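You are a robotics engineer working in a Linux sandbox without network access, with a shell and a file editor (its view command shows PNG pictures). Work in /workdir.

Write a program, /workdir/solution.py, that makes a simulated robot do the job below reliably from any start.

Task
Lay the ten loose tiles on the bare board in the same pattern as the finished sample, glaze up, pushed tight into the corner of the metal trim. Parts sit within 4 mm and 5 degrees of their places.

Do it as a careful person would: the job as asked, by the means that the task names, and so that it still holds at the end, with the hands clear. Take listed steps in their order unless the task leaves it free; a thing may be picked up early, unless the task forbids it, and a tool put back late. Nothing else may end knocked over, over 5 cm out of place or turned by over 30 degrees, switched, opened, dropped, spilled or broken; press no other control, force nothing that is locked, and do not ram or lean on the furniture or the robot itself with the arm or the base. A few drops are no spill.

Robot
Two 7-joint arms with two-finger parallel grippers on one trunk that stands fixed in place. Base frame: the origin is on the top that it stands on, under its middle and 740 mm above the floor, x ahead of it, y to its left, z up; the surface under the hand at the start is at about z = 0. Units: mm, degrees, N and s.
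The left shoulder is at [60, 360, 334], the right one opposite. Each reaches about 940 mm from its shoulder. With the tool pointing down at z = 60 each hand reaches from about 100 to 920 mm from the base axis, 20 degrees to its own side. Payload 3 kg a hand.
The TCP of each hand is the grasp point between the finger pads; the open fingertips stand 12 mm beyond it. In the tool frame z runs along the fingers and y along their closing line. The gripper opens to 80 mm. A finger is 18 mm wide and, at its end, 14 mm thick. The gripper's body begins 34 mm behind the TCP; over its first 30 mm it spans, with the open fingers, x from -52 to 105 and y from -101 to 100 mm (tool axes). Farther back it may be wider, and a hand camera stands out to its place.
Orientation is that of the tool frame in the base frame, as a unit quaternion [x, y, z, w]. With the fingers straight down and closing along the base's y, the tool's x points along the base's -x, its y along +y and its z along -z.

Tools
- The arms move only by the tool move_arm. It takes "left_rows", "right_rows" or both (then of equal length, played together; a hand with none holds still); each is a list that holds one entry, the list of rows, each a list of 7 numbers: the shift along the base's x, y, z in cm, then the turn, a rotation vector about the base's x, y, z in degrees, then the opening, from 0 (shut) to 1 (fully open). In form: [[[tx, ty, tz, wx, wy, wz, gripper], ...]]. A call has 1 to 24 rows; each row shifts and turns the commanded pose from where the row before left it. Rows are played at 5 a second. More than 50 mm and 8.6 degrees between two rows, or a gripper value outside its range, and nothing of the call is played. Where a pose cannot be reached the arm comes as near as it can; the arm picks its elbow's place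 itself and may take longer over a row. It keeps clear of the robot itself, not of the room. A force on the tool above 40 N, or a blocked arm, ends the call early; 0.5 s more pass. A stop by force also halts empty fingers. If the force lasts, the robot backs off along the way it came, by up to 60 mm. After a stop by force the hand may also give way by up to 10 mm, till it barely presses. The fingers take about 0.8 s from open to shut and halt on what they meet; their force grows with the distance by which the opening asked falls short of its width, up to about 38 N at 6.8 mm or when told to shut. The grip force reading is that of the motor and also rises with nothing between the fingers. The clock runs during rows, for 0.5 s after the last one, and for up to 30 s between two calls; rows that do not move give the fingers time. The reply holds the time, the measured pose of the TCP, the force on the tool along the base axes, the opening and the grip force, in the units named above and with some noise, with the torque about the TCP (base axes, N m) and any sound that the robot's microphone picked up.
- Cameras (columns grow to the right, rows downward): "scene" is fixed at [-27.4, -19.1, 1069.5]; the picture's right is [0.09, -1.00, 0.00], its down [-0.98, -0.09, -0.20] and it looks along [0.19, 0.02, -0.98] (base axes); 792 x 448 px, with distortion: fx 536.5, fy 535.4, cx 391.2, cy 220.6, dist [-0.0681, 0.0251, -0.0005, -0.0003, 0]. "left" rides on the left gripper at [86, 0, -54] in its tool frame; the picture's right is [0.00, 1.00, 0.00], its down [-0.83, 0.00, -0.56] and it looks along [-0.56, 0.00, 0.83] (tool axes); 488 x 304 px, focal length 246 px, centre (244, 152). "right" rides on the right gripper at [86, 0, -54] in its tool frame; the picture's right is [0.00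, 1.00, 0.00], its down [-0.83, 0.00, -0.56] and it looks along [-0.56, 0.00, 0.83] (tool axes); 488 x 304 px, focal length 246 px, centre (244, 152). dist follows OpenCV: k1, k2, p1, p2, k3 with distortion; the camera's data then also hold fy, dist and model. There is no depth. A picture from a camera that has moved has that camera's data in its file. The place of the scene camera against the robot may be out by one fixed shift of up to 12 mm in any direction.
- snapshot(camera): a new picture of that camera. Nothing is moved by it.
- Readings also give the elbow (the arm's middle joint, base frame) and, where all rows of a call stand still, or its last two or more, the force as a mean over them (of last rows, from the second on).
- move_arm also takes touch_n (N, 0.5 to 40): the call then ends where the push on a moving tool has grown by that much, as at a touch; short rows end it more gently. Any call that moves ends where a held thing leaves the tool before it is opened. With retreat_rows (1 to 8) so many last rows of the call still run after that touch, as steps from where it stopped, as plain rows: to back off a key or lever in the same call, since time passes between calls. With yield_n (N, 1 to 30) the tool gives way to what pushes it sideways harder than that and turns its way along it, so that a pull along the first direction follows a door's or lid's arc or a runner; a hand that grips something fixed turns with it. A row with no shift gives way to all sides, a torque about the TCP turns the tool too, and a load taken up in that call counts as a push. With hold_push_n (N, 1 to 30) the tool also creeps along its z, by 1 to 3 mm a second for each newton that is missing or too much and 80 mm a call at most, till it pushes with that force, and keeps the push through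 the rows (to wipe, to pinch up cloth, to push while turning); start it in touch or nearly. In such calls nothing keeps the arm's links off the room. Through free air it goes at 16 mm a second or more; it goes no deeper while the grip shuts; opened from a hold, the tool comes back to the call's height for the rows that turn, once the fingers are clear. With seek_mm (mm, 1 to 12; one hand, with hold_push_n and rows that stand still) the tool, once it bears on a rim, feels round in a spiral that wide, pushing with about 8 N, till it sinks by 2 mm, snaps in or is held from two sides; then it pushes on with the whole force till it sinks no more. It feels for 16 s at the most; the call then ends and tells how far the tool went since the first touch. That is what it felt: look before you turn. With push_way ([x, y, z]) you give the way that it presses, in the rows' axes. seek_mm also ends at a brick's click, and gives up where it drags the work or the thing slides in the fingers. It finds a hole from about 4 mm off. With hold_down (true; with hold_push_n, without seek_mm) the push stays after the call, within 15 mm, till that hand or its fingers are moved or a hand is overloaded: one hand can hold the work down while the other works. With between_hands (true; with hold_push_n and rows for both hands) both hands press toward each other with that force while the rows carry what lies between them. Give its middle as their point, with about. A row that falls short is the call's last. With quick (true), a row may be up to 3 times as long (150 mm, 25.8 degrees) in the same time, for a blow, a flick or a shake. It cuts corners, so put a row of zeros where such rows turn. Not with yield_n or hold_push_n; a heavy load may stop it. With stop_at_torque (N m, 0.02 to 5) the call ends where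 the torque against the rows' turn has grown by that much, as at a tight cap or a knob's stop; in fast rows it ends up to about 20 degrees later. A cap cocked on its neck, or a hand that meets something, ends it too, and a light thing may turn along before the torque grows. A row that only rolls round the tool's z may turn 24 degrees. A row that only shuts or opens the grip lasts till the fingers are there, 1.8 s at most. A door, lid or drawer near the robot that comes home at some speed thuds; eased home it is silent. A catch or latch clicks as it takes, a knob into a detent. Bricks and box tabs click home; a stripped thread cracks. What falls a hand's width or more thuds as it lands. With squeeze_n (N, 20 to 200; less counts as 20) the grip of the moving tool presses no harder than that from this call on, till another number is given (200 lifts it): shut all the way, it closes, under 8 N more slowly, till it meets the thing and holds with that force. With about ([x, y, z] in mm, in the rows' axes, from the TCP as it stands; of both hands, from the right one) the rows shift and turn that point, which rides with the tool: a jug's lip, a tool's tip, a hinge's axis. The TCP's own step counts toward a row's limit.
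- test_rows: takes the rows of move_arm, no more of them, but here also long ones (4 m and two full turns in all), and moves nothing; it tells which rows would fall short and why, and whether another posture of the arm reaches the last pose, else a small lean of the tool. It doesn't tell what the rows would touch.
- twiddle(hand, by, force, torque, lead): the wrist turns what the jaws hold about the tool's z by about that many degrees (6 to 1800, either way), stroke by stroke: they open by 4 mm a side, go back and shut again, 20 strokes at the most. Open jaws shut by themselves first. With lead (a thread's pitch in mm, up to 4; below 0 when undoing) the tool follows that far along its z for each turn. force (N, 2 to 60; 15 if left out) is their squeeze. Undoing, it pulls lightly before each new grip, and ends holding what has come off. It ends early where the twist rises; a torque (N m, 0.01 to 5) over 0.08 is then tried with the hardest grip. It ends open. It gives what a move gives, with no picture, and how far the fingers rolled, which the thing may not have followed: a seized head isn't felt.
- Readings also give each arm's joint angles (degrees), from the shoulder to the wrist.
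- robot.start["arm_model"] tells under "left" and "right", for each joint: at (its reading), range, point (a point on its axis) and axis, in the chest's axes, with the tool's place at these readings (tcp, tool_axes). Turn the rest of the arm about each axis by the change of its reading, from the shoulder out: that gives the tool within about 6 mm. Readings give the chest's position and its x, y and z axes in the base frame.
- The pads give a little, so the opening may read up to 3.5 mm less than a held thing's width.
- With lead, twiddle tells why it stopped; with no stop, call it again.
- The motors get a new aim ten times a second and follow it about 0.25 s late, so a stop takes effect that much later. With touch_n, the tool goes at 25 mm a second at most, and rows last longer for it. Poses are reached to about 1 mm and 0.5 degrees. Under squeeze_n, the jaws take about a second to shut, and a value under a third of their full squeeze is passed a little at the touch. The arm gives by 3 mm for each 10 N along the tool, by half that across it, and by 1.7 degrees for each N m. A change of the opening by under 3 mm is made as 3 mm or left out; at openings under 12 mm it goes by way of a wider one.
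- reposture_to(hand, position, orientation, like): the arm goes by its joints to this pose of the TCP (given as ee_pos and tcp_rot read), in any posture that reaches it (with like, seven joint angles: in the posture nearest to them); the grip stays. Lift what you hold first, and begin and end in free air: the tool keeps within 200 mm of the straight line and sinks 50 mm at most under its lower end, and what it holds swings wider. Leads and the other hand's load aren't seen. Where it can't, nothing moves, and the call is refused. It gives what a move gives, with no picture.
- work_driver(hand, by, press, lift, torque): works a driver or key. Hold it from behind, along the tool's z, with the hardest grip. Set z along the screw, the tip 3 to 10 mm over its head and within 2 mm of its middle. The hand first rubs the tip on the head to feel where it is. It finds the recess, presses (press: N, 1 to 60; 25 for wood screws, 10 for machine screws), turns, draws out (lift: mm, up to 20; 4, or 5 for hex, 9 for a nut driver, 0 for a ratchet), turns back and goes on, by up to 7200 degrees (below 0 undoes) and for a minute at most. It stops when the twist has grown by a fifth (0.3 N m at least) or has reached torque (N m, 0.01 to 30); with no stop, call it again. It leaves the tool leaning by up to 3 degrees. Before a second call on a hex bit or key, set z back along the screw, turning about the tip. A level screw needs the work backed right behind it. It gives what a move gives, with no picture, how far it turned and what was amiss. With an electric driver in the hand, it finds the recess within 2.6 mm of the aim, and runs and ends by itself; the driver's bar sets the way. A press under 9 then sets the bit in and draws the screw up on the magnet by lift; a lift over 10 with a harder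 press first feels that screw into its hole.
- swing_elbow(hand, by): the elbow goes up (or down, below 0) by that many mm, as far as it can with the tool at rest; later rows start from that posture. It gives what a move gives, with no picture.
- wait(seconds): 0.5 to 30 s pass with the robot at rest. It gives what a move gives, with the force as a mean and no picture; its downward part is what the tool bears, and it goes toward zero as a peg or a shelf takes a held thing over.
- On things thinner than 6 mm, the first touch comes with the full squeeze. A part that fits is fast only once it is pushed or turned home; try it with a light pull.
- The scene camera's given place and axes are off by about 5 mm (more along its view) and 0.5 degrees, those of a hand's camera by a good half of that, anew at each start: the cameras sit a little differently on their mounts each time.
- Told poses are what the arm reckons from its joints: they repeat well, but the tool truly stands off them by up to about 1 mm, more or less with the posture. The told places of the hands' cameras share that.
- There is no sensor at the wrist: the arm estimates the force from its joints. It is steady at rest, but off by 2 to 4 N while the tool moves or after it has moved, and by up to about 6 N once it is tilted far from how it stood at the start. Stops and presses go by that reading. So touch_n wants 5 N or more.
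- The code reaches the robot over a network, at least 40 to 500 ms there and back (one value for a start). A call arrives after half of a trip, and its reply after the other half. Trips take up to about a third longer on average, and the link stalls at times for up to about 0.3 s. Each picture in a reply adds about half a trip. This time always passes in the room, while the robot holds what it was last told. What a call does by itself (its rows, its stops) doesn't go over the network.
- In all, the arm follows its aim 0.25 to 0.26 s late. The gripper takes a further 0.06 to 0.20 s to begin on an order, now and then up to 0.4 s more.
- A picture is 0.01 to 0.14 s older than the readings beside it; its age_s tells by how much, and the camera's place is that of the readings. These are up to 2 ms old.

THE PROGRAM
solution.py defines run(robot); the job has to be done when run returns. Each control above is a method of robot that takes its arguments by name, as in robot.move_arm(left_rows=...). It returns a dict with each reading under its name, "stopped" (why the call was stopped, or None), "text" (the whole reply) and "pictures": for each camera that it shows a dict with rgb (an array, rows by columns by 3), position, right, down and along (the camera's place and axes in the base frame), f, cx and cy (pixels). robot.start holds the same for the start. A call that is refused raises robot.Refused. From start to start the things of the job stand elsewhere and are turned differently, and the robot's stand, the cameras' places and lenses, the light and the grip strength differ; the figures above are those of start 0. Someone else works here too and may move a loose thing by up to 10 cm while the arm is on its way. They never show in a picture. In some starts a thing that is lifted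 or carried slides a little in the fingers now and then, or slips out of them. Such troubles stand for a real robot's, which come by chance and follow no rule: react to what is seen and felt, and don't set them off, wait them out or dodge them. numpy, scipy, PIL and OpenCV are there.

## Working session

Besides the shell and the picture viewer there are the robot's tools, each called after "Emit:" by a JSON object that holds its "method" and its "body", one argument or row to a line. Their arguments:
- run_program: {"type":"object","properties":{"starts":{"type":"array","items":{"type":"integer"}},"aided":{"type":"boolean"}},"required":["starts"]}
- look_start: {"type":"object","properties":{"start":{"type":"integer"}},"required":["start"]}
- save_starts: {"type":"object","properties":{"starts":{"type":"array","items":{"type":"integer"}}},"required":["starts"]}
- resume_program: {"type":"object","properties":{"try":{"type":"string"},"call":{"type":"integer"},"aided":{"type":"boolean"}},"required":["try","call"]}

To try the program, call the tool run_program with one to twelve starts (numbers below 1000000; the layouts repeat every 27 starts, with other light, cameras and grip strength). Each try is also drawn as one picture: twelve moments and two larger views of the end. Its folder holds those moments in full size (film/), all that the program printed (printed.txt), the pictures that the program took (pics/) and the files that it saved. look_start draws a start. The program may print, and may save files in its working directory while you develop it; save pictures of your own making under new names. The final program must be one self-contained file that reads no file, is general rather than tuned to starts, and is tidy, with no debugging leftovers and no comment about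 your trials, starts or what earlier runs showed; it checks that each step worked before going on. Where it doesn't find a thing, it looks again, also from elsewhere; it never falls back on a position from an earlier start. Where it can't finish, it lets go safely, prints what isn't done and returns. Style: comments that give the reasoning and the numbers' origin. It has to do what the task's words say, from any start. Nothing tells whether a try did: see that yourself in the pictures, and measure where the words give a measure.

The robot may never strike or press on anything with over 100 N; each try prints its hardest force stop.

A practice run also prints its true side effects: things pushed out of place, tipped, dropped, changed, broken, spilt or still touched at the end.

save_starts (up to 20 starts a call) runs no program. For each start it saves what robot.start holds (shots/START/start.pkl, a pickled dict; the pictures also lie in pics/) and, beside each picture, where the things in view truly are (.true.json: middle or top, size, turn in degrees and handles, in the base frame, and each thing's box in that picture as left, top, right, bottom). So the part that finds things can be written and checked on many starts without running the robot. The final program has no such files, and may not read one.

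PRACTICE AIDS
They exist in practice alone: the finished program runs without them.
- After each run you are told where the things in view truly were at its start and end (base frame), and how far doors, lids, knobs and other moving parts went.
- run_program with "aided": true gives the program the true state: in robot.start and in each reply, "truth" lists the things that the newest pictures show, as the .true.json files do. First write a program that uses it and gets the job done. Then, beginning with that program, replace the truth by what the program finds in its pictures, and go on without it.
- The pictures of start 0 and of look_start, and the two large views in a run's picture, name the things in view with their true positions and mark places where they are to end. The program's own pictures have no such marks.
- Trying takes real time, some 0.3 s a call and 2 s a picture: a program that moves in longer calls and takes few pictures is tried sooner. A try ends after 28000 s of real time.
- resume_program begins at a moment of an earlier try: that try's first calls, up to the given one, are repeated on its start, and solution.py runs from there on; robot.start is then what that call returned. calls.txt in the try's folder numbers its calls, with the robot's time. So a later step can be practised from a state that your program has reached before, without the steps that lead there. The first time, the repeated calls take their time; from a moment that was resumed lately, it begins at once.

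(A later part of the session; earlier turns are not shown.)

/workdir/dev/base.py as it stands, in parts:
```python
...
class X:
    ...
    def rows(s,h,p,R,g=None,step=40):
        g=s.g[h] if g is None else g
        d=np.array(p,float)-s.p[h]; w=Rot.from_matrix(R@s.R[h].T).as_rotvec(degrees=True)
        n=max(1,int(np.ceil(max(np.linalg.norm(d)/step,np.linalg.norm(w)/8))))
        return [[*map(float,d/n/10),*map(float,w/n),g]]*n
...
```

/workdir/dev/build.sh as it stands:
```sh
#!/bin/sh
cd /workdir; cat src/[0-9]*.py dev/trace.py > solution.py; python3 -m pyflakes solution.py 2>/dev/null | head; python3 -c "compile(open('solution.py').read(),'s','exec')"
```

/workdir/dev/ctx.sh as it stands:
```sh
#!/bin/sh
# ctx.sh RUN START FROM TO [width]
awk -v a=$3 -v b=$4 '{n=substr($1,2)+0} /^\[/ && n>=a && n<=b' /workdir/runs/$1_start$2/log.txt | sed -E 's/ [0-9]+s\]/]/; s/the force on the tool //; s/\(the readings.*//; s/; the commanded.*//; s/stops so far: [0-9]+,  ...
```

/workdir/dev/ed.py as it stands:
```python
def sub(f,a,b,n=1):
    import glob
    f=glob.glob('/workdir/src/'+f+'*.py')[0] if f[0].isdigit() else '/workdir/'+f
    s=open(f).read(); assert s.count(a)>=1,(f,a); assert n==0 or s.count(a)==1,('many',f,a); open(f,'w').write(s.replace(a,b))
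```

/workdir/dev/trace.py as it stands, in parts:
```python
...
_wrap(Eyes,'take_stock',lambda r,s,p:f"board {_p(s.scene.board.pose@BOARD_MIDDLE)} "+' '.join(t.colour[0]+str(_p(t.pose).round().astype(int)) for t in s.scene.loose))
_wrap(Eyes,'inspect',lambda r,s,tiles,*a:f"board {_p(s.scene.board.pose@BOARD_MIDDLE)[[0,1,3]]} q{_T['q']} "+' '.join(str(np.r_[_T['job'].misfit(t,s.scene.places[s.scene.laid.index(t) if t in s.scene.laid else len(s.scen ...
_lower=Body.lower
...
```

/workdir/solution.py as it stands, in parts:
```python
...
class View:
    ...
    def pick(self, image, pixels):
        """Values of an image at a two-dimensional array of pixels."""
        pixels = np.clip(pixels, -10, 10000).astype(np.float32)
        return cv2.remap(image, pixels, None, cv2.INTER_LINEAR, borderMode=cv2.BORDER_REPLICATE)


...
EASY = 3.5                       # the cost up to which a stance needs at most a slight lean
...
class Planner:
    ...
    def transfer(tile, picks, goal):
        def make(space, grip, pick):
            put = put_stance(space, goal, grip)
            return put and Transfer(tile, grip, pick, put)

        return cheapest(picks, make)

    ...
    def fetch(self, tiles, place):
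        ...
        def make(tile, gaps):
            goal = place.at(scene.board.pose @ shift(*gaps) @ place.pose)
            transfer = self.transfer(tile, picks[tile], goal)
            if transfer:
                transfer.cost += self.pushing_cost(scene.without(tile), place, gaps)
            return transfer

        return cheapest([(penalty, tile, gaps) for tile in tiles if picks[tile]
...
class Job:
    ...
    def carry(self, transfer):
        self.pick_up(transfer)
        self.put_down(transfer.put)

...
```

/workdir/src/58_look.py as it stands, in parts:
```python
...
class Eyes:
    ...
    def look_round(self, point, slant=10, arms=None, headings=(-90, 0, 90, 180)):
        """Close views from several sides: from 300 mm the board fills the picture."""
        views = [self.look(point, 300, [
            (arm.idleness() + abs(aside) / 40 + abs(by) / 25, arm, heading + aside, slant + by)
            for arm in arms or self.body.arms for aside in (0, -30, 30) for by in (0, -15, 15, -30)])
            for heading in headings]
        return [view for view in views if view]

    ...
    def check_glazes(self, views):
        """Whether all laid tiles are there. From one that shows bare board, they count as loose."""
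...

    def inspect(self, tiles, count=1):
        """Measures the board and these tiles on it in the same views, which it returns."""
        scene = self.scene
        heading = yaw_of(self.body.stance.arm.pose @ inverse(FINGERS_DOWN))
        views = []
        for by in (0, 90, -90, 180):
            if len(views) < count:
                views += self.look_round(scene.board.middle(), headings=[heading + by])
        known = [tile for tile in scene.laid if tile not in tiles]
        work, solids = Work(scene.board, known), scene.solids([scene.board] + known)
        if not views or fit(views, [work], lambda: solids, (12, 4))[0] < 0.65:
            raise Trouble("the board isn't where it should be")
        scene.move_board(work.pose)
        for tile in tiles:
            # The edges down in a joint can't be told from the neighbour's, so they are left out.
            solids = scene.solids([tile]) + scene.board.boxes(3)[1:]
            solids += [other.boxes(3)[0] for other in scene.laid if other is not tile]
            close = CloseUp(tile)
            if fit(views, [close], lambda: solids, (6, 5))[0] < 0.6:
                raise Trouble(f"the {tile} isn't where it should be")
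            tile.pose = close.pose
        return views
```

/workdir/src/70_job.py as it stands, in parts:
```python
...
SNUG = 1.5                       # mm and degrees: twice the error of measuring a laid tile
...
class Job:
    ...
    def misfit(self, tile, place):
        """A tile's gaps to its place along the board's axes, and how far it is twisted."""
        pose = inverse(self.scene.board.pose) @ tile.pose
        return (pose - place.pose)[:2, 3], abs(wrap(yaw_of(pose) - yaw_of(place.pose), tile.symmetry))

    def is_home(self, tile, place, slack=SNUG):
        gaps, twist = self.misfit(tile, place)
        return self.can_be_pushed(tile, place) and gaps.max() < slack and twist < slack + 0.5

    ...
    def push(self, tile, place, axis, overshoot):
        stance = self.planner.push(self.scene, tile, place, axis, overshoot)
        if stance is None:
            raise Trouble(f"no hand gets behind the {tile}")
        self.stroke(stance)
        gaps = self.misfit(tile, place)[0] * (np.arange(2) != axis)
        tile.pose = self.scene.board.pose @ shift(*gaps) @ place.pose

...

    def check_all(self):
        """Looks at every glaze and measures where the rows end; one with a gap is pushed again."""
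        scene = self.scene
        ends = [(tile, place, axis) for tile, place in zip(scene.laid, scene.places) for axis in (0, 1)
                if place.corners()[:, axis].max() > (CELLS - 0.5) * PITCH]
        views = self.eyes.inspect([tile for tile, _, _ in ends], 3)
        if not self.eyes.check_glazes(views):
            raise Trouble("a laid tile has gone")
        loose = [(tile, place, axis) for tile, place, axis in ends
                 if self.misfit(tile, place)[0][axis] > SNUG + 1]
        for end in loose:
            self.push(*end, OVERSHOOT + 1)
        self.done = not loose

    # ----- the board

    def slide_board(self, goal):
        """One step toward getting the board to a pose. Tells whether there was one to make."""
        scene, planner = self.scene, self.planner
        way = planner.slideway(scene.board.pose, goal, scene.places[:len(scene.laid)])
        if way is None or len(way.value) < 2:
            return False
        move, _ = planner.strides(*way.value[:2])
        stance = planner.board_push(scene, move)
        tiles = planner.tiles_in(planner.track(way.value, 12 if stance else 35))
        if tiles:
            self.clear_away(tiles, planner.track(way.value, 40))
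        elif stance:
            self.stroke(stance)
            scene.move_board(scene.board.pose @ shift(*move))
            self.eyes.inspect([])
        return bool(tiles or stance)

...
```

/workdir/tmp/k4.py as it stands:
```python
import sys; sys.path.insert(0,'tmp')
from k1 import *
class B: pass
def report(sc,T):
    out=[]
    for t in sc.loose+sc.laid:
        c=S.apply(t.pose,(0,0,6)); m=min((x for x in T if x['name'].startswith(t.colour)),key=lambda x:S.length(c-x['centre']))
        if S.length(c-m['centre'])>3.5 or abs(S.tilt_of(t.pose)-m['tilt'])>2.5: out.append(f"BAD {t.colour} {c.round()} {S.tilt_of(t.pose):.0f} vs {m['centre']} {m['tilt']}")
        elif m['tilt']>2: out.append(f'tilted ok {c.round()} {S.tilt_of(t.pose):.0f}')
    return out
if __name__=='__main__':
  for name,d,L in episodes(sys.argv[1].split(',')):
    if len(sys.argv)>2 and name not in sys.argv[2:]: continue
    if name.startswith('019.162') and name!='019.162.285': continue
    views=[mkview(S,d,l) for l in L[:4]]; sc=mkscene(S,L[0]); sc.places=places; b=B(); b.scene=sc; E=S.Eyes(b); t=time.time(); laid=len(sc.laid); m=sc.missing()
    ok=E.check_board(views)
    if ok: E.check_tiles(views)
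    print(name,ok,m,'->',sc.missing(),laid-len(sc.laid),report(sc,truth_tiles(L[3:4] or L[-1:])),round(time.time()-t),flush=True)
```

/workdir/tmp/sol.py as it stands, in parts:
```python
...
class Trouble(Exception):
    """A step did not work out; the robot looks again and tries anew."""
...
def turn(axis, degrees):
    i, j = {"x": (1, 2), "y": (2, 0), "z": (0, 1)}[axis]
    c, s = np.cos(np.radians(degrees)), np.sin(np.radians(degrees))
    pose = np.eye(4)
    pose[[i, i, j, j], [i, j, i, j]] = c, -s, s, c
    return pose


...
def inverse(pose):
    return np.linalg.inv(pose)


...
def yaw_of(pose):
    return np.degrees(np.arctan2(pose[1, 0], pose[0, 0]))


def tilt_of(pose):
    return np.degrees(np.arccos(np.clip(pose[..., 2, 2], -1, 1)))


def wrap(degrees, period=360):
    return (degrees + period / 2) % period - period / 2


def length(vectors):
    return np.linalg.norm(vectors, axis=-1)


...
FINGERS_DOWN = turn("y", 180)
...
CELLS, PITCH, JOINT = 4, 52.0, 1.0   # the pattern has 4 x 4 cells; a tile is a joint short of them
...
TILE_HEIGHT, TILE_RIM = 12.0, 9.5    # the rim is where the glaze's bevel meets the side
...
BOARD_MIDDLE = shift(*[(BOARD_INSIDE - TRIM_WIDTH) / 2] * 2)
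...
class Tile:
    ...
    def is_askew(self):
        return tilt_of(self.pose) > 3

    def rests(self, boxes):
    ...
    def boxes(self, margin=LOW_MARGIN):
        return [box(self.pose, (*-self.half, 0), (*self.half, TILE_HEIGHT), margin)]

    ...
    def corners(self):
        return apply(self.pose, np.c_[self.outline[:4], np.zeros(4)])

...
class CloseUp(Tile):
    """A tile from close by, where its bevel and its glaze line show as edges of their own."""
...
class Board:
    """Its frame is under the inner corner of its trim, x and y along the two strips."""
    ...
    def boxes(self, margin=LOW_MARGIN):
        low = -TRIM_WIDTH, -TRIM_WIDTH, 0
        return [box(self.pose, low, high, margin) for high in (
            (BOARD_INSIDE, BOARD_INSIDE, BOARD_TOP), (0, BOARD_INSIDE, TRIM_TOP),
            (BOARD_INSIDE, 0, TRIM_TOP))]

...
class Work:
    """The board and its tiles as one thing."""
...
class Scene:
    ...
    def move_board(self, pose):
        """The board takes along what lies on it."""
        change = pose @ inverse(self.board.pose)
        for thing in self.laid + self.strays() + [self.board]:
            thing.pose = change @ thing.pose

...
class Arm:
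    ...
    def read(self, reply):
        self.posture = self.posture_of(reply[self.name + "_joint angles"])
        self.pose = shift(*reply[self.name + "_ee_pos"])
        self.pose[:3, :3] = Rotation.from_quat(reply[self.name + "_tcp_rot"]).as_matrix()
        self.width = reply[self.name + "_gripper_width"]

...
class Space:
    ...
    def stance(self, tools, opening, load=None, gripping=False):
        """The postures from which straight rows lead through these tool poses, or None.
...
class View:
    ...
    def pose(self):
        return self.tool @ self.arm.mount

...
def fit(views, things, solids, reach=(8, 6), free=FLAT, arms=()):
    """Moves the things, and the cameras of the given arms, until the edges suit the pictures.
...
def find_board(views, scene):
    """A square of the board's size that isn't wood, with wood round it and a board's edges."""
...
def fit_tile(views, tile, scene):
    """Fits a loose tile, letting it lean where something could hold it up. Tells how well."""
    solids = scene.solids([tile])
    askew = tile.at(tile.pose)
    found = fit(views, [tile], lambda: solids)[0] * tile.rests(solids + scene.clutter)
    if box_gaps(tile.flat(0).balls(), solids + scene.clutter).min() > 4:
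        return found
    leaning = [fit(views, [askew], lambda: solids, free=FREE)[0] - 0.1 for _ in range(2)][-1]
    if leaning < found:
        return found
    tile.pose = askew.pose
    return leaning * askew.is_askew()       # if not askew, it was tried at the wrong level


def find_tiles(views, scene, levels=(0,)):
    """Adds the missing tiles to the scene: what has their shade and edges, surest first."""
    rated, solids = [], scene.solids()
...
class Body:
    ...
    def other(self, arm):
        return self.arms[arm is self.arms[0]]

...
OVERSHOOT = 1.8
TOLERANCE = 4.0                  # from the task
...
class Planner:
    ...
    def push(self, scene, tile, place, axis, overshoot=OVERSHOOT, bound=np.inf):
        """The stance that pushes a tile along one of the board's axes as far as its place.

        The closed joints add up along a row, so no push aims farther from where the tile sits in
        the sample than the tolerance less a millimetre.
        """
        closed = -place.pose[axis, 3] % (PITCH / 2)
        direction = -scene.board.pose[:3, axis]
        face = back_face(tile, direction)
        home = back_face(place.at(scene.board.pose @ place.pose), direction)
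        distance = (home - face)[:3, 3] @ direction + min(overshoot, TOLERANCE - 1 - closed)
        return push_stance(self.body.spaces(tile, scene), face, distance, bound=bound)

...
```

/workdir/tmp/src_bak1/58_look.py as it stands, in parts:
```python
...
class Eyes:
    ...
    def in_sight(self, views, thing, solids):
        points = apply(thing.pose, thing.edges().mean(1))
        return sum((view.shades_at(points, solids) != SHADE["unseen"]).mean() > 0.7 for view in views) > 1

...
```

```bash
cd /workdir && (python3 tmp/k4.py 019,020,023 > tmp/k4_before.txt 2>&1 &) ; sleep 8; cp -r src tmp/src_023 && cat > tmp/e1.py <<'E'
import sys; sys.path.insert(0,'dev')
from ed import sub
sub('10','''        return tilt_of(self.pose) > 3
''','''        """Whatever a tile leans on here lifts one side by a rim's height or more."""
        return np.ptp(self.corners()[:, 2]) > TILE_RIM - 2
''')
sub('45','''    if leaning < found:
        return found
    tile.pose = askew.pose
    return leaning * askew.is_askew()       # if not askew, it was tried at the wrong level
''','''    if leaning < found:
        return found
    if askew.is_askew():
        tile.pose = askew.pose
        return leaning
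    right_level = abs(askew.pose[2, 3] - tile.pose[2, 3]) < TILE_HEIGHT / 3
    return leaning * (found > 0 and right_level)
''')
sub('58','''        scene = self.scene
        work, solids = Work(scene.board, scene.laid), scene.solids([scene.board] + scene.laid)
        if in_sight(views, scene.board, solids):
            if fit(views, [work], lambda: solids)[0] < 0.65:
                try:
                    middle = find_board(views, scene).pose @ BOARD_MIDDLE
                except Trouble:
                    return False
                turned = yaw_of(middle) - yaw_of(work.pose)
                work.pose = middle @ turn("z", wrap(turned, 90) - turned) @ inverse(BOARD_MIDDLE)
                fit(views, [work], lambda: solids)
            scene.move_board(work.pose)
        return True
''','''        """Tells whether the board is accounted for. A new find keeps the nearest quarter turn."""
        scene = self.scene
        shown = in_sight(views, scene.board, scene.solids([scene.board] + scene.laid))
        if shown and not self.measure_board(views):
            try:
                middle = find_board(views, scene).pose @ BOARD_MIDDLE
            except Trouble:
                return False
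            turned = yaw_of(middle) - yaw_of(scene.board.pose)
            scene.move_board(middle @ turn("z", wrap(turned, 90) - turned) @ inverse(BOARD_MIDDLE))
            self.measure_board(views)
        return True
''')
s=open('src/58_look.py').read(); i=s.index('    def inspect(')
open('src/58_look.py','w').write(s[:i]+'''    def measure_board(self, views):
        """By its own edges alone, as its tiles may have crept. Tells whether they were found."""
        board, solids = Board(self.scene.board.pose), self.scene.solids([self.scene.board])
        found = fit(views, [board], lambda: solids, (20, 5))[0] > 0.75
        if found:
            self.scene.move_board(board.pose)
        return found

    def measure_tile(self, views, tile):
        """The edges down in a joint can't be told from the neighbour's, so they are left out."""
        scene, close = self.scene, CloseUp(tile)
        solids = scene.solids([tile]) + scene.board.boxes(3)[1:]
        solids += [other.boxes(3)[0] for other in scene.laid if other is not tile]
        found = fit(views, [close], lambda: solids, (6, 5))[0] > 0.6
        if found:
            tile.pose = close.pose
        return found

    def inspect(self, tiles, count=1):
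        """Measures the board and these tiles on it in the same views, which it returns.

        Where so many views don't do, as in a lamp's glare, it takes more from other sides.
        """
        heading = yaw_of(self.body.stance.arm.pose @ inverse(FINGERS_DOWN))
        views = []
        for by in (0, 90, -90, 180):
            views += self.look_round(self.scene.board.middle(), headings=[heading + by])
            if ((len(views) >= count or by == 180) and self.measure_board(views)
                    and all(self.measure_tile(views, tile) for tile in tiles)):
                return views
        raise Trouble("the board or a tile on it isn't where it should be")
''')
sub('60','''        The closed joints add up along a row, so no push aims farther from where the tile sits in
        the sample than the tolerance less a millimetre.
        """
        closed = -place.pose[axis, 3] % (PITCH / 2)
''','''        The sample's joints add up along its rows. Where closing all of them would leave a tile
        less than a millimetre inside the tolerance, its own joints keep that much.
        """
        spare = TOLERANCE - 1 - length(-place.pose[:2, 3] % (PITCH / 2))
''')
sub('60','''@ direction + min(overshoot, TOLERANCE - 1 - closed)''','''@ direction + (spare if spare < 0 else overshoot)''')
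s=open('src/70_job.py').read(); i=s.index('    def check_all('); j=s.index('    # ----- the board')
open('src/70_job.py','w').write(s[:i]+'''    def tighten(self):
        """Pushes again where a row of laid tiles has a gap; a hand only gets behind its end."""
        scene = self.scene
        for (tile, place), axis in itertools.product(zip(scene.laid, scene.places), (0, 1)):
            loose = self.misfit(tile, place)[0][axis] > SNUG + JOINT / 2
            if loose and self.planner.push(scene, tile, place, axis):
                self.push(tile, place, axis, OVERSHOOT)
                self.eyes.inspect(scene.laid, 2)

    def check_all(self):
        """Measures every tile once more and looks at its glaze."""
        scene = self.scene
        if not self.eyes.check_glazes(self.eyes.inspect(scene.laid, 3)):
            raise Trouble("a laid tile has gone")
        self.done = all(self.is_home(*pair, SNUG + JOINT) for pair in zip(scene.laid, scene.places))
        if not self.done:
            self.tighten()

'''+s[j:])
sub('70','''            self.eyes.inspect([])
''','''            self.eyes.inspect(scene.laid, 2 if scene.laid else 1)
            self.tighten()                  # sliding shakes the tiles loose, a millimetre a stride
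''')
E
python3 tmp/e1.py; sleep 420; cat tmp/k4_before.txt | cut -c1-150
```

```text
019.147.295 True [] -> [] 0 [] 0
019.147.306 True [] -> [] 0 [] 0
019.147.372 True [] -> [] 0 [] 0
019.147.423 True [] -> [] 0 [] 0
019.147.434 True [] -> [] 0 [] 0
019.147.445 True [] -> [] 0 [] 0
019.147.456 True [] -> [] 0 [] 0
019.147.467 True [] -> [] 0 [] 0
019.147.478 True [] -> [] 0 [] 0
019.162.285 True ['white', 'blue', 'green', 'green'] -> ['blue', 'green', 'green'] 0 ['tilted ok [ 345. -319.   14.] 10'] 19
019.163.226 True [] -> [] 0 [] 0
019.163.238 True [] -> [] 0 [] 0
019.163.251 True [] -> [] 0 [] 0
019.163.410 True ['green'] -> [] 0 [] 4
019.163.460 True [] -> [] 0 [] 0
019.163.515 True [] -> [] 0 [] 0
019.163.526 True [] -> [] 0 [] 0
019.163.537 True [] -> [] 0 [] 0
019.163.557 True ['yellow'] -> [] 0 [] 2
019.163.570 True [] -> [] 0 [] 0
019.166.322 True [] -> [] 0 [] 4
019.166.336 True [] -> [] 0 [] 0
019.169.115 True ['white'] -> [] 0 [] 5
019.169.131 True [] -> [] 0 [] 4
019.169.184 True ['white'] -> [] 0 [] 6
019.169.201 True [] -> [] 0 [] 4
019.169.389 True [] -> [] 0 [] 0
019.169.483 True ['white'] -> [] 0 [] 5
019.182.429 True [] -> [] 0 [] 0
020.162.134 True [] -> [] 0 [] 0
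020.162.146 True [] -> [] 0 [] 0
020.162.268 True ['white'] -> ['white'] 0 [] 10
020.162.416 True ['white'] -> ['white'] 0 ['BAD green [144. 170.   6.] 0 vs [343.0, 307.0, 6.0] 0'] 10
020.162.433 True [] -> [] 0 [] 0
020.162.579 True [] -> [] 0 [] 1
020.190.555 True [] -> [] 0 [] 0
020.190.588 True ['white'] -> [] 0 ['BAD white [233. 150.  24.] 8 vs [232.0, 151.0, 27.0] 18'] 5
020.190.603 True [] -> [] 0 [] 0
020.190.650 True [] -> [] 0 [] 1
020.190.695 True [] -> [] 0 [] 1
020.190.711 True [] -> [] 0 [] 1
020.192.317 True ['green'] -> [] 0 [] 5
020.192.389 True [] -> [] 0 [] 0
020.192.418 True ['green'] -> [] 0 [] 5
020.192.448 True [] -> [] 0 [] 0
020.192.477 True [] -> [] 0 [] 0
020.193.330 True [] -> [] 0 [] 4
020.194.110 True [] -> [] 0 ['BAD green [340. -60.   6.] 0 vs [371.0, 667.0, 6.0] 0'] 1
020.194.126 True [] -> [] 0 ['BAD green [340. -60.   6.] 0 vs [371.0, 667.0, 6.0] 0'] 0
020.194.143 True [] -> [] 0 ['BAD green [340. -60.   6.] 0 vs [371.0, 667.0, 6.0] 0'] 0
020.194.174 True [] -> [] 0 ['BAD green [340. -60.   6.] 0 vs [371.0, 667.0, 6.0] 0'] 1
020.194.195 True [] -> [] 0 ['BAD green [340. -60.   6.] 0 vs [371.0, 667.0, 6.0] 0'] 1
020.194.287 True ['white'] -> [] 0 ['tilted ok [366. 203.  26.] 7'] 5
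020.194.337 True [] -> ['white'] 0 [] 5
020.194.411 True [] -> [] 0 [] 0
020.194.611 True [] -> [] 0 [] 0
020.194.715 True [] -> [] 0 [] 2
020.195.109 True [] -> [] 0 [] 0
020.195.347 True ['green'] -> [] 0 [] 5
020.195.432 True ['yellow'] -> [] 0 [] 3
020.195.523 True [] -> [] 0 [] 2
020.195.543 True [] -> [] 0 [] 1
020.195.560 True [] -> [] 0 [] 1
020.196.330 True [] -> [] 0 [] 0
020.196.408 True [] -> [] 0 [] 0
020.196.459 True [] -> [] 0 [] 2
020.197.142 True [] -> [] 0 [] 4
020.197.158 True [] -> [] 0 [] 0
020.197.438 True [] -> [] 0 [] 1
020.197.446 True [] -> [] 0 [] 0
020.197.454 True [] -> [] 0 [] 0
020.197.480 True [] -> [] 0 [] 0
020.197.539 True [] -> [] 0 [] 1
020.197.555 True [] -> [] 0 [] 2
020.199.87 True [] -> [] 0 [] 5
020.199.158 True [] -> [] 0 [] 0
020.199.193 True [] -> [] 0 [] 1
020.199.209 True [] -> [] 0 [] 1
020.200.74 True [] -> [] 0 [] 5
020.200.103 True ['yellow'] -> [] 0 ['tilted ok [ 436. -306.   12.] 13'] 3
020.200.117 True [] -> [] 0 [] 0
020.200.296 True ['green'] -> [] 0 [] 4
020.200.483 True [] -> [] 0 [] 1
023.194.302 True [] -> [] 0 [] 1
023.202.105 True [] -> [] 0 [] 3
023.202.454 True ['green'] -> [] 0 [] 4
023.204.151 True [] -> [] 0 [] 5
023.204.459 True [] -> [] 0 [] 0
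023.205.101 True [] -> [] 0 ['BAD blue [123. 189.   6.] 0 vs [400.0, 180.0, 6.0] 0'] 0
023.205.249 True [] -> [] 0 ['BAD blue [385. 564.  21.] 5 vs [384.0, 562.0, 19.0] 0'] 1
023.205.263 True [] -> [] 0 ['BAD blue [123. 189.   6.] 0 vs [384.0, 562.0, 19.0] 0'] 3
023.206.107 True [] -> [] 0 ['BAD white [198. 107.   6.] 0 vs [400.0, 180.0, 6.0] 0'] 0
023.206.441 True [] -> [] 0 [] 0
023.208.169 True [] -> [] 0 [] 5
023.210.178 True ['white'] -> [] 0 [] 4
023.210.195 True [] -> [] 0 [] 4
023.210.496 True [] -> [] 0 [] 0
023.210.521 True [] -> [] 0 [] 0
023.210.543 True [] -> [] 0 [] 0
023.210.567 True [] -> [] 0 [] 0
023.210.593 True [] -> [] 0 [] 0
023.210.618 True [] -> [] 0 [] 0
023.212.81 True ['green'] -> [] 0 ['BAD green [114. 714.   6.] 0 vs [176.0, 589.0, 6.0] 0'] 4
023.212.133 True [] -> [] 0 ['BAD green [114. 714.   6.] 0 vs [176.0, 589.0, 6.0] 0'] 4
023.212.441 True ['green'] -> [] 0 [] 4
```

```bash
cd /workdir && (python3 tmp/k4.py 019,023 > tmp/k4_a.txt 2>&1 & sleep 5; python3 tmp/k4.py 020 > tmp/k4_b.txt 2>&1; wait); cat tmp/k4_a.txt tmp/k4_b.txt | sed -E 's/ [0-9]+$//' | sort > tmp/n.txt; sed -E 's/ [0-9]+$//' tmp/k4_before.txt | sort | diff - tmp/n.txt | cut -c1-170; sh dev/ctx.sh 023 210 470 660 | grep -v take_stock | cut -c1-170
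```

```text
54c54
< 020.194.337 True [] -> ['white'] 0 []
---
> 020.194.337 True [] -> [] 0 []
90c90
< 023.205.249 True [] -> [] 0 ['BAD blue [385. 564.  21.] 5 vs [384.0, 562.0, 19.0] 0']
---
> 023.205.249 True [] -> [] 0 []
[470] inspect board [ 331.2 501.9 -179.8] q[0.91] [0.2 0. 0.3] 
[470] fetch white l[ 113.4 168.5 15.9 -155.7 40. ]c5.2 -> l[299.9 405.3 28.6 0.2 40. ]c0.1 grip 22 cost 14.6 
[480] tile_correction white [-0.7 0.3] 0.0 q[0.92] 
[480] PRINT Looking again: no clear way to carry the white. q [0.92]
[496] fetch white l[ 98.8 162.1 15.9 -155.8 40. ]c4.4 -> l[315.9 405.3 28.6 0.2 40. ]c0.1 grip 38 cost 18.3 
[504] tile_correction white [0.2 0.1] 0.1 q[0.88] 
[504] PRINT Looking again: no clear way to carry the white. q [0.88]
[521] fetch white l[ 113.5 168.5 15.9 -155.7 40. ]c7.7 -> l[299.9 405.3 28.6 0.2 40. ]c0.1 grip 22 cost 18.7 
[529] tile_correction white [-0.2 0.3] 0.1 q[0.88] 
[529] PRINT Looking again: no clear way to carry the white. q [0.88]
[543] fetch white l[ 98.5 162.2 15.9 -155.8 40. ]c6.9 -> l[315.9 405.3 28.6 0.2 40. ]c0.1 grip 38 cost 20.8 
[551] refused left [ 74.8 51.7 80.5 -149.6 -52.9 115.8 56. ] [ 128.3 70.6 68.2 -167.4 -64.4 108.7 75.2]
[553] tile_correction white [0.1 0.2] 0.1 q[0.88] 
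[553] PRINT Looking again: no clear way to carry the white. q [0.88]
[567] fetch white l[ 113.3 168.8 15.9 -155.7 40. ]c10.2 -> l[299.9 405.3 28.6 0.2 40. ]c0.1 grip 22 cost 21.2 
[576] tile_correction white [-0.3 0.1] 0.0 q[0.92] 
[576] PRINT Looking again: no clear way to carry the white. q [0.92]
[593] fetch white l[ 98.8 162.1 15.9 -155.7 40. ]c9.4 -> l[315.9 405.3 28.6 0.2 40. ]c0.1 grip 38 cost 23.3 
[602] tile_correction white [-0.5 0. ] -0.0 q[0.94] 
[602] PRINT Looking again: no clear way to carry the white. q [0.94]
[618] fetch None 
[618] aside white r[167.8 193.3 15.9 24.3 40. ]c1.3 -> r[340. 97.8 15.9 90. 40. ]c0.1 grip 38 cost 1.7 
[622] tile_correction white [-0.4 0.1] 0.0 q[0.69] 
[624] lower [167.4 193.3 15.9] off [-0.1 0.5 -0.5] dF [0.2 0.4 1.1]
[630] lower [340. 97.8 15.9] off [-0.1 -0. -0.3] dF [-2. 0.3 1.9]
[633] tile_correction white [-0.4 -0.3] -0.1 q[0.92] 
[633] fetch white l[339.5 57.9 15.8 -90.1 30. ]c0.2 -> l[279.8 405.2 28.5 0.2 30. ]c0.4 grip 2 cost 8.9 
[639] tile_correction white [ 0.8 -0.4] -0.2 q[0.96] 
[641] lower [340.2 57.4 15.8] off [ 0.3 -0. -0.2] dF [-0.3 -0.2 -0.5]
[645] board_correction [1.1 0.1] 0.1 q[0.88] 
[647] lower [280.9 405.3 28.5] off [0.1 0.4 0.4] dF [1.7 0.8 1.1]
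[650] tile_correction white [1.3 0.1] -0.1 q[0.88] 
[653] board_correction [0. 0.3] -0.3 q[1.0] 
[655] lower [279.4 367.7 28.6] off [ 0.5 -0. 0.2] dF [0.7 0.4 1.1]
[658] stroke l[279.3 394.8 73.6 90.2 15. ]c3.1 F [ 0.3 -5.4 1.5] 
```

```bash
cd /workdir && python3 - <<'E'
import sys; sys.path.insert(0,'dev')
from ed import sub
sub('70','''        if transfer:
            self.carry(transfer)
            return
        # Either a tile''','''        if transfer and transfer.pick.cost < 2 * EASY:
            self.carry(transfer)
            return
        # Either a tile''')
sub('dev/trace.py',"""+' '.join(str(np.r_[_T['job'].misfit""","""+''.join(str(np.r_[_T['job'].misfit""")
E
sh dev/build.sh && python3 -m pyflakes solution.py 2>/dev/null | head; python3 -c "import ast;ast.parse(open('/workdir/solution.py').read())"
```

```text
(no output)
```

Emit:
{"method": "run_program", "body": {
  "starts": [209,211,214,215,217,218,219,221,222,224,226,227],
  "aided": true
}}

```text
start 209: the program ran to its end; ended at 816 s after 459 calls; force stops 0; side effects: none; picture: runs/024_start209/film.png
truly, at the start (base frame, mm): bare backer board middle [253.0, 81.0, 12.0], turned -91.0 degrees; yellow square tile middle [527.0, -218.0, 6.0], turned 104.0 degrees; white oblong tile middle [271.0, 252.0, 6.0], turned -13.0 degrees; white oblong tile middle [379.0, -110.0, 6.0], turned -48.0 degrees; blue square tile middle [513.0, 365.0, 6.0], turned 34.0 degrees; blue square tile middle [189.0, -174.0, 6.0], turned -107.0 degrees; green oblong tile middle [288.0, 366.0, 6.0], turned -60.0 degrees; green oblong tile middle [207.0, -98.0, 6.0], turned -2.0 degrees; green oblong tile middle [423.0, 252.0, 6.0], turned -83.0 degrees; yellow square tile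 middle [394.0, 465.0, 6.0], turned 81.0 degrees; white oblong tile middle [210.0, -329.0, 6.0], turned 92.0 degrees; tile sample middle [605.0, 100.0, 127.0], turned -77.0 degrees
truly, at the end (base frame, mm): bare backer board middle [254.0, 81.0, 12.0], turned -90.0 degrees; yellow square tile middle [335.0, 161.0, 19.0], turned 180.0 degrees; white oblong tile middle [308.0, 110.0, 19.0], turned 0.0 degrees; white oblong tile middle [258.0, 161.0, 19.0], turned 180.0 degrees; blue square tile middle [334.0, 58.0, 19.0], turned 180.0 degrees; blue square tile middle [334.0, 6.0, 19.0], turned 180.0 degrees; green oblong tile middle [180.0, 136.0, 19.0], turned 90.0 degrees; green oblong tile middle [283.0, 33.0, 19.0], turned -90.0 degrees; green oblong tile middle [231.0, 84.0, 19.0], turned -90.0 degrees; yellow square tile middle [180.0, 58.0, 19.0], turned 0.0 degrees; white oblong tile middle [205.0, 7.0, 19.0], turned 0.0 degrees
All tiles lie tight in the sample's pattern.

start 211: the program ran to its end; ended at 772 s after 442 calls; force stops 0; side effects: none; picture: runs/024_start211/film.png
truly, at the start (base frame, mm): bare backer board middle [236.0, -13.0, 12.0], turned -12.0 degrees; yellow square tile middle [600.0, -301.0, 6.0], turned 166.0 degrees; white oblong tile middle [276.0, 421.0, 6.0], turned 10.0 degrees; white oblong tile middle [219.0, -347.0, 6.0], turned -18.0 degrees; blue square tile middle [421.0, 175.0, 6.0], turned -153.0 degrees; blue square tile middle [440.0, -158.0, 6.0], turned -14.0 degrees; green oblong tile middle [433.0, 322.0, 6.0], turned 180.0 degrees; green oblong tile middle [306.0, -218.0, 6.0], turned -21.0 degrees; green oblong tile middle [313.0, 201.0, 6.0], turned -29.0 degrees;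 yellow square tile middle [193.0, 318.0, 6.0], turned 55.0 degrees; white oblong tile middle [452.0, -480.0, 6.0], turned -34.0 degrees; tile sample middle [601.0, 21.0, 127.0], turned -87.0 degrees
truly, at the end (base frame, mm): bare backer board middle [235.0, -13.0, 12.0], turned -12.0 degrees; yellow square tile middle [175.0, 82.0, 19.0], turned 78.0 degrees; white oblong tile middle [219.0, 46.0, 19.0], turned -102.0 degrees; white oblong tile middle [297.0, -77.0, 19.0], turned 78.0 degrees; blue square tile middle [325.0, 49.0, 19.0], turned 78.0 degrees; blue square tile middle [275.0, 60.0, 19.0], turned -12.0 degrees; green oblong tile middle [228.0, -35.0, 19.0], turned 168.0 degrees; green oblong tile middle [289.0, 4.0, 19.0], turned 168.0 degrees; green oblong tile middle [167.0, -74.0, 19.0], turned -12.0 degrees; yellow square tile middle [242.0, -90.0, 19.0], turned 168.0 degrees; white oblong tile middle [158.0, 7.0, 19.0], turned -102.0 degrees
All tiles lie tight in the sample's pattern.

start 214: the program ran to its end; ended at 808 s after 458 calls; force stops 0; side effects: none; picture: runs/024_start214/film.png
truly, at the start (base frame, mm): bare backer board middle [263.0, -129.0, 12.0], turned -167.0 degrees; yellow square tile middle [525.0, -338.0, 6.0], turned -69.0 degrees; white oblong tile middle [353.0, 84.0, 6.0], turned 20.0 degrees; white oblong tile middle [157.0, -549.0, 6.0], turned 74.0 degrees; blue square tile middle [342.0, 236.0, 6.0], turned -98.0 degrees; blue square tile middle [504.0, -421.0, 6.0], turned -100.0 degrees; green oblong tile middle [226.0, 270.0, 6.0], turned -43.0 degrees; green oblong tile middle [230.0, -381.0, 6.0], turned -12.0 degrees; green oblong tile middle [178.0, 78.0, 6.0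], turned -98.0 degrees; yellow square tile middle [491.0, 199.0, 6.0], turned 1.0 degrees; white oblong tile middle [359.0, -489.0, 6.0], turned 180.0 degrees; tile sample middle [566.0, -124.0, 127.0], turned -113.0 degrees
truly, at the end (base frame, mm): bare backer board middle [264.0, -130.0, 12.0], turned -168.0 degrees; yellow square tile middle [225.0, -63.0, 19.0], turned 102.0 degrees; white oblong tile middle [342.0, -116.0, 19.0], turned -78.0 degrees; white oblong tile middle [180.0, -98.0, 19.0], turned -78.0 degrees; blue square tile middle [259.0, -213.0, 19.0], turned -168.0 degrees; blue square tile middle [208.0, -224.0, 19.0], turned -78.0 degrees; green oblong tile middle [261.0, -107.0, 19.0], turned 12.0 degrees; green oblong tile middle [301.0, -46.0, 19.0], turned 12.0 degrees; green oblong tile middle [222.0, -169.0, 19.0], turned -168.0 degrees; yellow square tile middle [358.0, -191.0, 19.0], turned -78.0 degrees; white oblong tile middle [303.0, -177.0, 19.0], turned -78.0 degrees
All tiles lie tight in the sample's pattern.

start 215: the program ran to its end; ended at 875 s after 438 calls; force stops 0; side effects: none; picture: runs/024_start215/film.png
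truly, at the start (base frame, mm): bare backer board middle [308.0, -91.0, 12.0], turned -98.0 degrees; yellow square tile middle [165.0, -524.0, 6.0], turned -171.0 degrees; white oblong tile middle [168.0, 149.0, 6.0], turned -98.0 degrees; white oblong tile middle [241.0, -434.0, 6.0], turned -25.0 degrees; blue square tile middle [570.0, 0.0, 6.0], turned 175.0 degrees; blue square tile middle [424.0, -498.0, 6.0], turned -38.0 degrees; green oblong tile middle [278.0, 174.0, 6.0], turned 32.0 degrees; green oblong tile middle [215.0, -278.0, 6.0], turned 12.0 degrees; white oblong tile middle [373.0, -313.0, 6.0], turned 145.0 degrees; tile sample middle [564.0, -192.0, 127.0], turned -88.0 degrees
truly, at the end (base frame, mm): bare backer board middle [308.0, -91.0, 12.0], turned -98.0 degrees; yellow square tile middle [231.0, -103.0, 19.0], turned -8.0 degrees; white oblong tile middle [365.0, -70.0, 19.0], turned 172.0 degrees; white oblong tile middle [249.0, -157.0, 19.0], turned -8.0 degrees; blue square tile middle [377.0, -175.0, 19.0], turned 172.0 degrees; blue square tile middle [384.0, -124.0, 19.0], turned -8.0 degrees; green oblong tile middle [242.0, -27.0, 19.0], turned 82.0 degrees; green oblong tile middle [286.0, -85.0, 19.0], turned 82.0 degrees; green oblong tile middle [330.0, -143.0, 19.0], turned -98.0 degrees; yellow square tile middle [398.0, -23.0, 19.0], turned 172.0 degrees; white oblong tile middle [322.0, -12.0, 19.0], turned -8.0 degrees
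All tiles lie tight in the sample's pattern.

start 217: the program ran to its end; ended at 1007 s after 624 calls; force stops 0; side effects: none; picture: runs/024_start217/film.png
truly, at the start (base frame, mm): bare backer board middle [250.0, 291.0, 12.0], turned 177.0 degrees; yellow square tile middle [420.0, 189.0, 6.0], turned 40.0 degrees; white oblong tile middle [293.0, 491.0, 6.0], turned -18.0 degrees; white oblong tile middle [104.0, -36.0, 6.0], turned -71.0 degrees; blue square tile middle [427.0, 286.0, 6.0], turned -28.0 degrees; blue square tile middle [328.0, 26.0, 6.0], turned 98.0 degrees; green oblong tile middle [492.0, 607.0, 6.0], turned -10.0 degrees; green oblong tile middle [98.0, 98.0, 6.0], turned 5.0 degrees; yellow square tile middle [438.0, 450.0, 6.0], turned -124.0 degrees; white oblong tile middle [472.0, -39.0, 6.0], turned -149.0 degrees; tile sample middle [578.0, 248.0, 127.0], turned -89.0 degrees
truly, at the end (base frame, mm): bare backer board middle [256.0, 286.0, 12.0], turned 176.0 degrees; yellow square tile middle [329.0, 201.0, 19.0], turned 86.0 degrees; white oblong tile middle [280.0, 230.0, 19.0], turned -94.0 degrees; white oblong tile middle [185.0, 340.0, 19.0], turned -94.0 degrees; blue square tile middle [227.0, 208.0, 19.0], turned 86.0 degrees; blue square tile middle [176.0, 212.0, 19.0], turned 86.0 degrees; green oblong tile middle [260.0, 309.0, 19.0], turned -4.0 degrees; green oblong tile middle [205.0, 261.0, 19.0], turned -4.0 degrees; green oblong tile middle [315.0, 356.0, 19.0], turned 176.0 degrees; yellow square tile middle [238.0, 362.0, 19.0], turned 176.0 degrees; white oblong tile middle [335.0, 278.0, 19.0], turned -94.0 degrees
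All tiles lie tight in the sample's pattern.

start 218: the program ran to its end; ended at 774 s after 477 calls; force stops 0; side effects: none; picture: runs/024_start218/film.png
truly, at the start (base frame, mm): bare backer board middle [229.0, -47.0, 12.0], turned 165.0 degrees; yellow square tile middle [440.0, -410.0, 6.0], turned 142.0 degrees; white oblong tile middle [324.0, 172.0, 6.0], turned 170.0 degrees; white oblong tile middle [464.0, -268.0, 6.0], turned 91.0 degrees; blue square tile middle [474.0, 335.0, 6.0], turned 96.0 degrees; blue square tile middle [342.0, -253.0, 6.0], turned -81.0 degrees; green oblong tile middle [371.0, 382.0, 6.0], turned -108.0 degrees; green oblong tile middle [167.0, -270.0, 6.0], turned 79.0 degrees; green oblong tile middle [202.0, 238.0, 6.0], turned 2.0 degrees; yellow square tile middle [496.0, 172.0, 6.0], turned 173.0 degrees; white oblong tile middle [310.0, -423.0, 6.0], turned -126.0 degrees; tile sample middle [527.0, -17.0, 127.0], turned -90.0 degrees
truly, at the end (base frame, mm): bare backer board middle [233.0, -49.0, 12.0], turned 165.0 degrees; yellow square tile middle [229.0, 29.0, 19.0], turned -105.0 degrees; white oblong tile middle [247.0, -108.0, 19.0], turned 75.0 degrees; white oblong tile middle [309.0, -72.0, 19.0], turned 75.0 degrees; blue square tile middle [141.0, -107.0, 19.0], turned -105.0 degrees; blue square tile middle [191.0, -120.0, 19.0], turned 75.0 degrees; green oblong tile middle [179.0, -64.0, 19.0], turned -15.0 degrees; green oblong tile middle [304.0, 9.0, 19.0], turned 165.0 degrees; green oblong tile middle [241.0, -27.0, 19.0], turned -14.0 degrees; yellow square tile middle [290.0, -146.0, 19.0], turned 165.0 degrees; white oblong tile middle [172.0, 17.0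, 19.0], turned -105.0 degrees
All tiles lie tight in the sample's pattern.

start 219: the program ran to its end; ended at 899 s after 457 calls; force stops 0; side effects: none; picture: runs/024_start219/film.png
truly, at the start (base frame, mm): bare backer board middle [287.0, -133.0, 12.0], turned -99.0 degrees; yellow square tile middle [418.0, -336.0, 6.0], turned 85.0 degrees; white oblong tile middle [359.0, 189.0, 6.0], turned 56.0 degrees; white oblong tile middle [310.0, -428.0, 6.0], turned 8.0 degrees; blue square tile middle [343.0, 52.0, 6.0], turned 41.0 degrees; blue square tile middle [498.0, -474.0, 6.0], turned 41.0 degrees; green oblong tile middle [236.0, 326.0, 6.0], turned 153.0 degrees; green oblong tile middle [205.0, -332.0, 6.0], turned -152.0 degrees; green oblong tile middle [213.0, 173.0, 6.0], turned -24.0 degrees; yellow square tile middle [472.0, 185.0, 6.0], turned 57.0 degrees; white oblong tile middle [246.0, -564.0, 6.0], turned -32.0 degrees; tile sample middle [581.0, -38.0, 127.0], turned -101.0 degrees
truly, at the end (base frame, mm): bare backer board middle [288.0, -133.0, 12.0], turned -99.0 degrees; yellow square tile middle [211.0, -144.0, 19.0], turned -9.0 degrees; white oblong tile middle [303.0, -55.0, 19.0], turned 171.0 degrees; white oblong tile middle [345.0, -113.0, 19.0], turned -9.0 degrees; blue square tile middle [363.0, -168.0, 19.0], turned 171.0 degrees; blue square tile middle [355.0, -218.0, 19.0], turned 81.0 degrees; green oblong tile middle [265.0, -127.0, 19.0], turned -99.0 degrees; green oblong tile middle [223.0, -68.0, 19.0], turned -99.0 degrees; green oblong tile middle [308.0, -185.0, 19.0], turned -99.0 degrees; yellow square tile middle [379.0, -67.0, 19.0], turned 171.0 degrees; white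 oblong tile middle [227.0, -199.0, 19.0], turned -9.0 degrees
All tiles lie tight in the sample's pattern.

start 221: the program ran to its end; ended at 1298 s after 752 calls; force stops 0; side effects: none; picture: runs/024_start221/film.png
truly, at the start (base frame, mm): bare backer board middle [283.0, 378.0, 12.0], turned -90.0 degrees; yellow square tile middle [115.0, 229.0, 6.0], turned 67.0 degrees; white oblong tile middle [315.0, 561.0, 6.0], turned 105.0 degrees; white oblong tile middle [495.0, 159.0, 6.0], turned -160.0 degrees; blue square tile middle [203.0, 623.0, 6.0], turned 13.0 degrees; blue square tile middle [463.0, 49.0, 6.0], turned 113.0 degrees; green oblong tile middle [409.0, 794.0, 6.0], turned 174.0 degrees; green oblong tile middle [137.0, 53.0, 6.0], turned -132.0 degrees; green oblong tile middle [371.0, 667.0, 6.0], turned 172.0 degrees; yellow square tile middle [496.0, 630.0, 6.0], turned 71.0 degrees; white oblong tile middle [327.0, 168.0, 6.0], turned 32.0 degrees; tile sample middle [555.0, 383.0, 127.0], turned -96.0 degrees; red wing handle middle [370.0, -180.0, 13.0], turned -82.0 degrees; blue wing handle middle [420.0, -290.0, 13.0], turned -82.0 degrees; valve actuator middle [340.0, -270.0, 28.0], turned -90.0 degrees; valve actuator middle [270.0, -205.0, 28.0], turned -90.0 degrees
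truly, at the end (base frame, mm): bare backer board middle [282.0, 375.0, 12.0], turned -89.0 degrees; yellow square tile middle [208.0, 349.0, 19.0], turned 91.0 degrees; white oblong tile middle [234.0, 299.0, 19.0], turned 1.0 degrees; white oblong tile middle [284.0, 454.0, 19.0], turned 1.0 degrees; blue square tile middle [362.0, 300.0, 19.0], turned -89.0 degrees; blue square tile middle [362.0, 351.0, 19.0], turned -89.0 degrees; green oblong tile middle [259.0, 376.0, 19.0], turned 91.0 degrees; green oblong tile middle [311.0, 327.0, 19.0], turned 91.0 degrees; green oblong tile middle [207.0, 426.0, 19.0], turned 91.0 degrees; yellow square tile middle [361.0, 455.0, 19.0], turned 1.0 degrees; white oblong tile middle [336.0, 404.0, 19.0], turned -179.0 degrees
All tiles lie tight in the sample's pattern.

start 222: the program ran to its end; ended at 885 s after 511 calls; force stops 1, the hardest at 40 N; side effects: none; picture: runs/024_start222/film.png
truly, at the start (base frame, mm): bare backer board middle [205.0, -23.0, 12.0], turned 179.0 degrees; yellow square tile middle [396.0, -353.0, 6.0], turned 156.0 degrees; white oblong tile middle [333.0, 395.0, 6.0], turned -165.0 degrees; white oblong tile middle [295.0, -342.0, 6.0], turned 1.0 degrees; blue square tile middle [393.0, 56.0, 6.0], turned 15.0 degrees; blue square tile middle [383.0, -242.0, 6.0], turned -98.0 degrees; green oblong tile middle [478.0, 243.0, 6.0], turned -91.0 degrees; green oblong tile middle [252.0, -221.0, 6.0], turned -161.0 degrees; green oblong tile middle [150.0, 233.0, 6.0], turned 134.0 degrees; yellow square tile middle [304.0, 230.0, 6.0], turned -36.0 degrees; white oblong tile middle [341.0, -467.0, 6.0], turned 57.0 degrees; tile sample middle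 [609.0, -62.0, 127.0], turned -87.0 degrees
truly, at the end (base frame, mm): bare backer board middle [206.0, -22.0, 12.0], turned 178.0 degrees; yellow square tile middle [185.0, 53.0, 19.0], turned -2.0 degrees; white oblong tile middle [133.0, 29.0, 19.0], turned 88.0 degrees; white oblong tile middle [233.0, -77.0, 19.0], turned -92.0 degrees; blue square tile middle [130.0, -100.0, 19.0], turned -92.0 degrees; blue square tile middle [181.0, -101.0, 19.0], turned -2.0 degrees; green oblong tile middle [209.0, 1.0, 19.0], turned 178.0 degrees; green oblong tile middle [157.0, -49.0, 19.0], turned -2.0 degrees; green oblong tile middle [262.0, 50.0, 19.0], turned 178.0 degrees; yellow square tile middle [283.0, -104.0, 19.0], turned -2.0 degrees; white oblong tile middle [285.0, -27.0, 19.0], turned -92.0 degrees
All tiles lie tight in the sample's pattern.

start 224: the program ran to its end; ended at 1390 s after 637 calls; force stops 0; side effects: none; picture: runs/024_start224/film.png
truly, at the start (base frame, mm): bare backer board middle [236.0, -29.0, 12.0], turned -85.0 degrees; yellow square tile middle [287.0, -237.0, 6.0], turned -21.0 degrees; white oblong tile middle [126.0, 222.0, 6.0], turned 50.0 degrees; white oblong tile middle [141.0, -232.0, 6.0], turned -166.0 degrees; blue square tile middle [299.0, 169.0, 6.0], turned 27.0 degrees; blue square tile middle [453.0, -345.0, 6.0], turned 139.0 degrees; green oblong tile middle [291.0, 442.0, 6.0], turned -137.0 degrees; green oblong tile middle [468.0, -245.0, 6.0], turned 174.0 degrees; green oblong tile middle [476.0, 247.0, 6.0], turned 51.0 degrees; yellow square tile middle [224.0, 267.0, 6.0], turned -97.0 degrees; white oblong tile middle [286.0, -455.0, 6.0], turned -30.0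 degrees; tile sample middle [516.0, -12.0, 127.0], turned -91.0 degrees
truly, at the end (base frame, mm): bare backer board middle [238.0, -33.0, 12.0], turned -85.0 degrees; yellow square tile middle [310.0, 53.0, 19.0], turned -175.0 degrees; white oblong tile middle [196.0, -113.0, 19.0], turned -174.0 degrees; white oblong tile middle [233.0, 46.0, 19.0], turned 5.0 degrees; blue square tile middle [319.0, -49.0, 19.0], turned 95.0 degrees; blue square tile middle [324.0, -99.0, 19.0], turned -85.0 degrees; green oblong tile middle [159.0, 12.0, 19.0], turned 96.0 degrees; green oblong tile middle [215.0, -34.0, 19.0], turned 96.0 degrees; green oblong tile middle [270.0, -79.0, 19.0], turned 95.0 degrees; yellow square tile middle [166.0, -65.0, 19.0], turned 6.0 degrees; white oblong tile middle [289.0, 0.0, 19.0], turned 5.0 degrees
All tiles lie tight in the sample's pattern.

start 226: the program ran to its end; ended at 1203 s after 705 calls; force stops 0; side effects: none; picture: runs/024_start226/film.png
truly, at the start (base frame, mm): bare backer board middle [294.0, 377.0, 12.0], turned -86.0 degrees; yellow square tile middle [323.0, -57.0, 6.0], turned -127.0 degrees; white oblong tile middle [300.0, 751.0, 6.0], turned 77.0 degrees; white oblong tile middle [231.0, 88.0, 6.0], turned -52.0 degrees; blue square tile middle [306.0, 560.0, 6.0], turned 23.0 degrees; blue square tile middle [100.0, 200.0, 6.0], turned 116.0 degrees; green oblong tile middle [146.0, 744.0, 6.0], turned -128.0 degrees; green oblong tile middle [257.0, 204.0, 6.0], turned 2.0 degrees; green oblong tile middle [169.0, 592.0, 6.0], turned 12.0 degrees; yellow square tile middle [475.0, 668.0, 6.0], turned -24.0 degrees; white oblong tile middle [449.0, 174.0, 6.0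], turned 42.0 degrees; tile sample middle [563.0, 430.0, 127.0], turned -100.0 degrees; valve actuator middle [270.0, -205.0, 28.0], turned -90.0 degrees; valve actuator middle [340.0, -270.0, 28.0], turned -90.0 degrees
truly, at the end (base frame, mm): bare backer board middle [297.0, 373.0, 12.0], turned -88.0 degrees; yellow square tile middle [374.0, 456.0, 19.0], turned 2.0 degrees; white oblong tile middle [252.0, 296.0, 19.0], turned -177.0 degrees; white oblong tile middle [350.0, 404.0, 19.0], turned 2.0 degrees; blue square tile middle [380.0, 301.0, 19.0], turned -88.0 degrees; blue square tile middle [378.0, 352.0, 19.0], turned -178.0 degrees; green oblong tile middle [274.0, 374.0, 19.0], turned 93.0 degrees; green oblong tile middle [328.0, 326.0, 19.0], turned 92.0 degrees; green oblong tile middle [220.0, 422.0, 19.0], turned -87.0 degrees; yellow square tile middle [224.0, 345.0, 19.0], turned -87.0 degrees; white oblong tile middle [297.0, 453.0, 19.0], turned -178.0 degrees
All tiles lie tight in the sample's pattern.

start 227: the program ran to its end; ended at 706 s after 456 calls; force stops 0; side effects: none; picture: runs/024_start227/film.png
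truly, at the start (base frame, mm): bare backer board middle [246.0, -24.0, 12.0], turned -91.0 degrees; yellow square tile middle [472.0, -428.0, 6.0], turned -165.0 degrees; white oblong tile middle [262.0, 183.0, 6.0], turned -17.0 degrees; white oblong tile middle [287.0, -286.0, 6.0], turned -2.0 degrees; blue square tile middle [462.0, 195.0, 6.0], turned 100.0 degrees; blue square tile middle [436.0, -248.0, 6.0], turned -36.0 degrees; green oblong tile middle [283.0, 432.0, 6.0], turned 48.0 degrees; green oblong tile middle [301.0, -188.0, 6.0], turned -1.0 degrees; green oblong tile middle [374.0, 268.0, 6.0], turned -87.0 degrees; yellow square tile middle [475.0, 346.0, 6.0], turned 5.0 degrees; white oblong tile middle [411.0, -132.0, 6.0], turned -93.0 degrees; tile sample middle [610.0, 6.0, 127.0], turned -82.0 degrees
truly, at the end (base frame, mm): bare backer board middle [249.0, -24.0, 12.0], turned -90.0 degrees; yellow square tile middle [329.0, 55.0, 19.0], turned 0.0 degrees; white oblong tile middle [253.0, 55.0, 19.0], turned 0.0 degrees; white oblong tile middle [200.0, -99.0, 19.0], turned 0.0 degrees; blue square tile middle [328.0, -99.0, 19.0], turned 180.0 degrees; blue square tile middle [329.0, -48.0, 19.0], turned 90.0 degrees; green oblong tile middle [176.0, 30.0, 19.0], turned -90.0 degrees; green oblong tile middle [226.0, -22.0, 19.0], turned -90.0 degrees; green oblong tile middle [277.0, -73.0, 19.0], turned -90.0 degrees; yellow square tile middle [175.0, -47.0, 19.0], turned 180.0 degrees; white oblong tile middle [303.0, 4.0, 19.0], turned 0.0 degrees
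All tiles lie tight in the sample's pattern.
```

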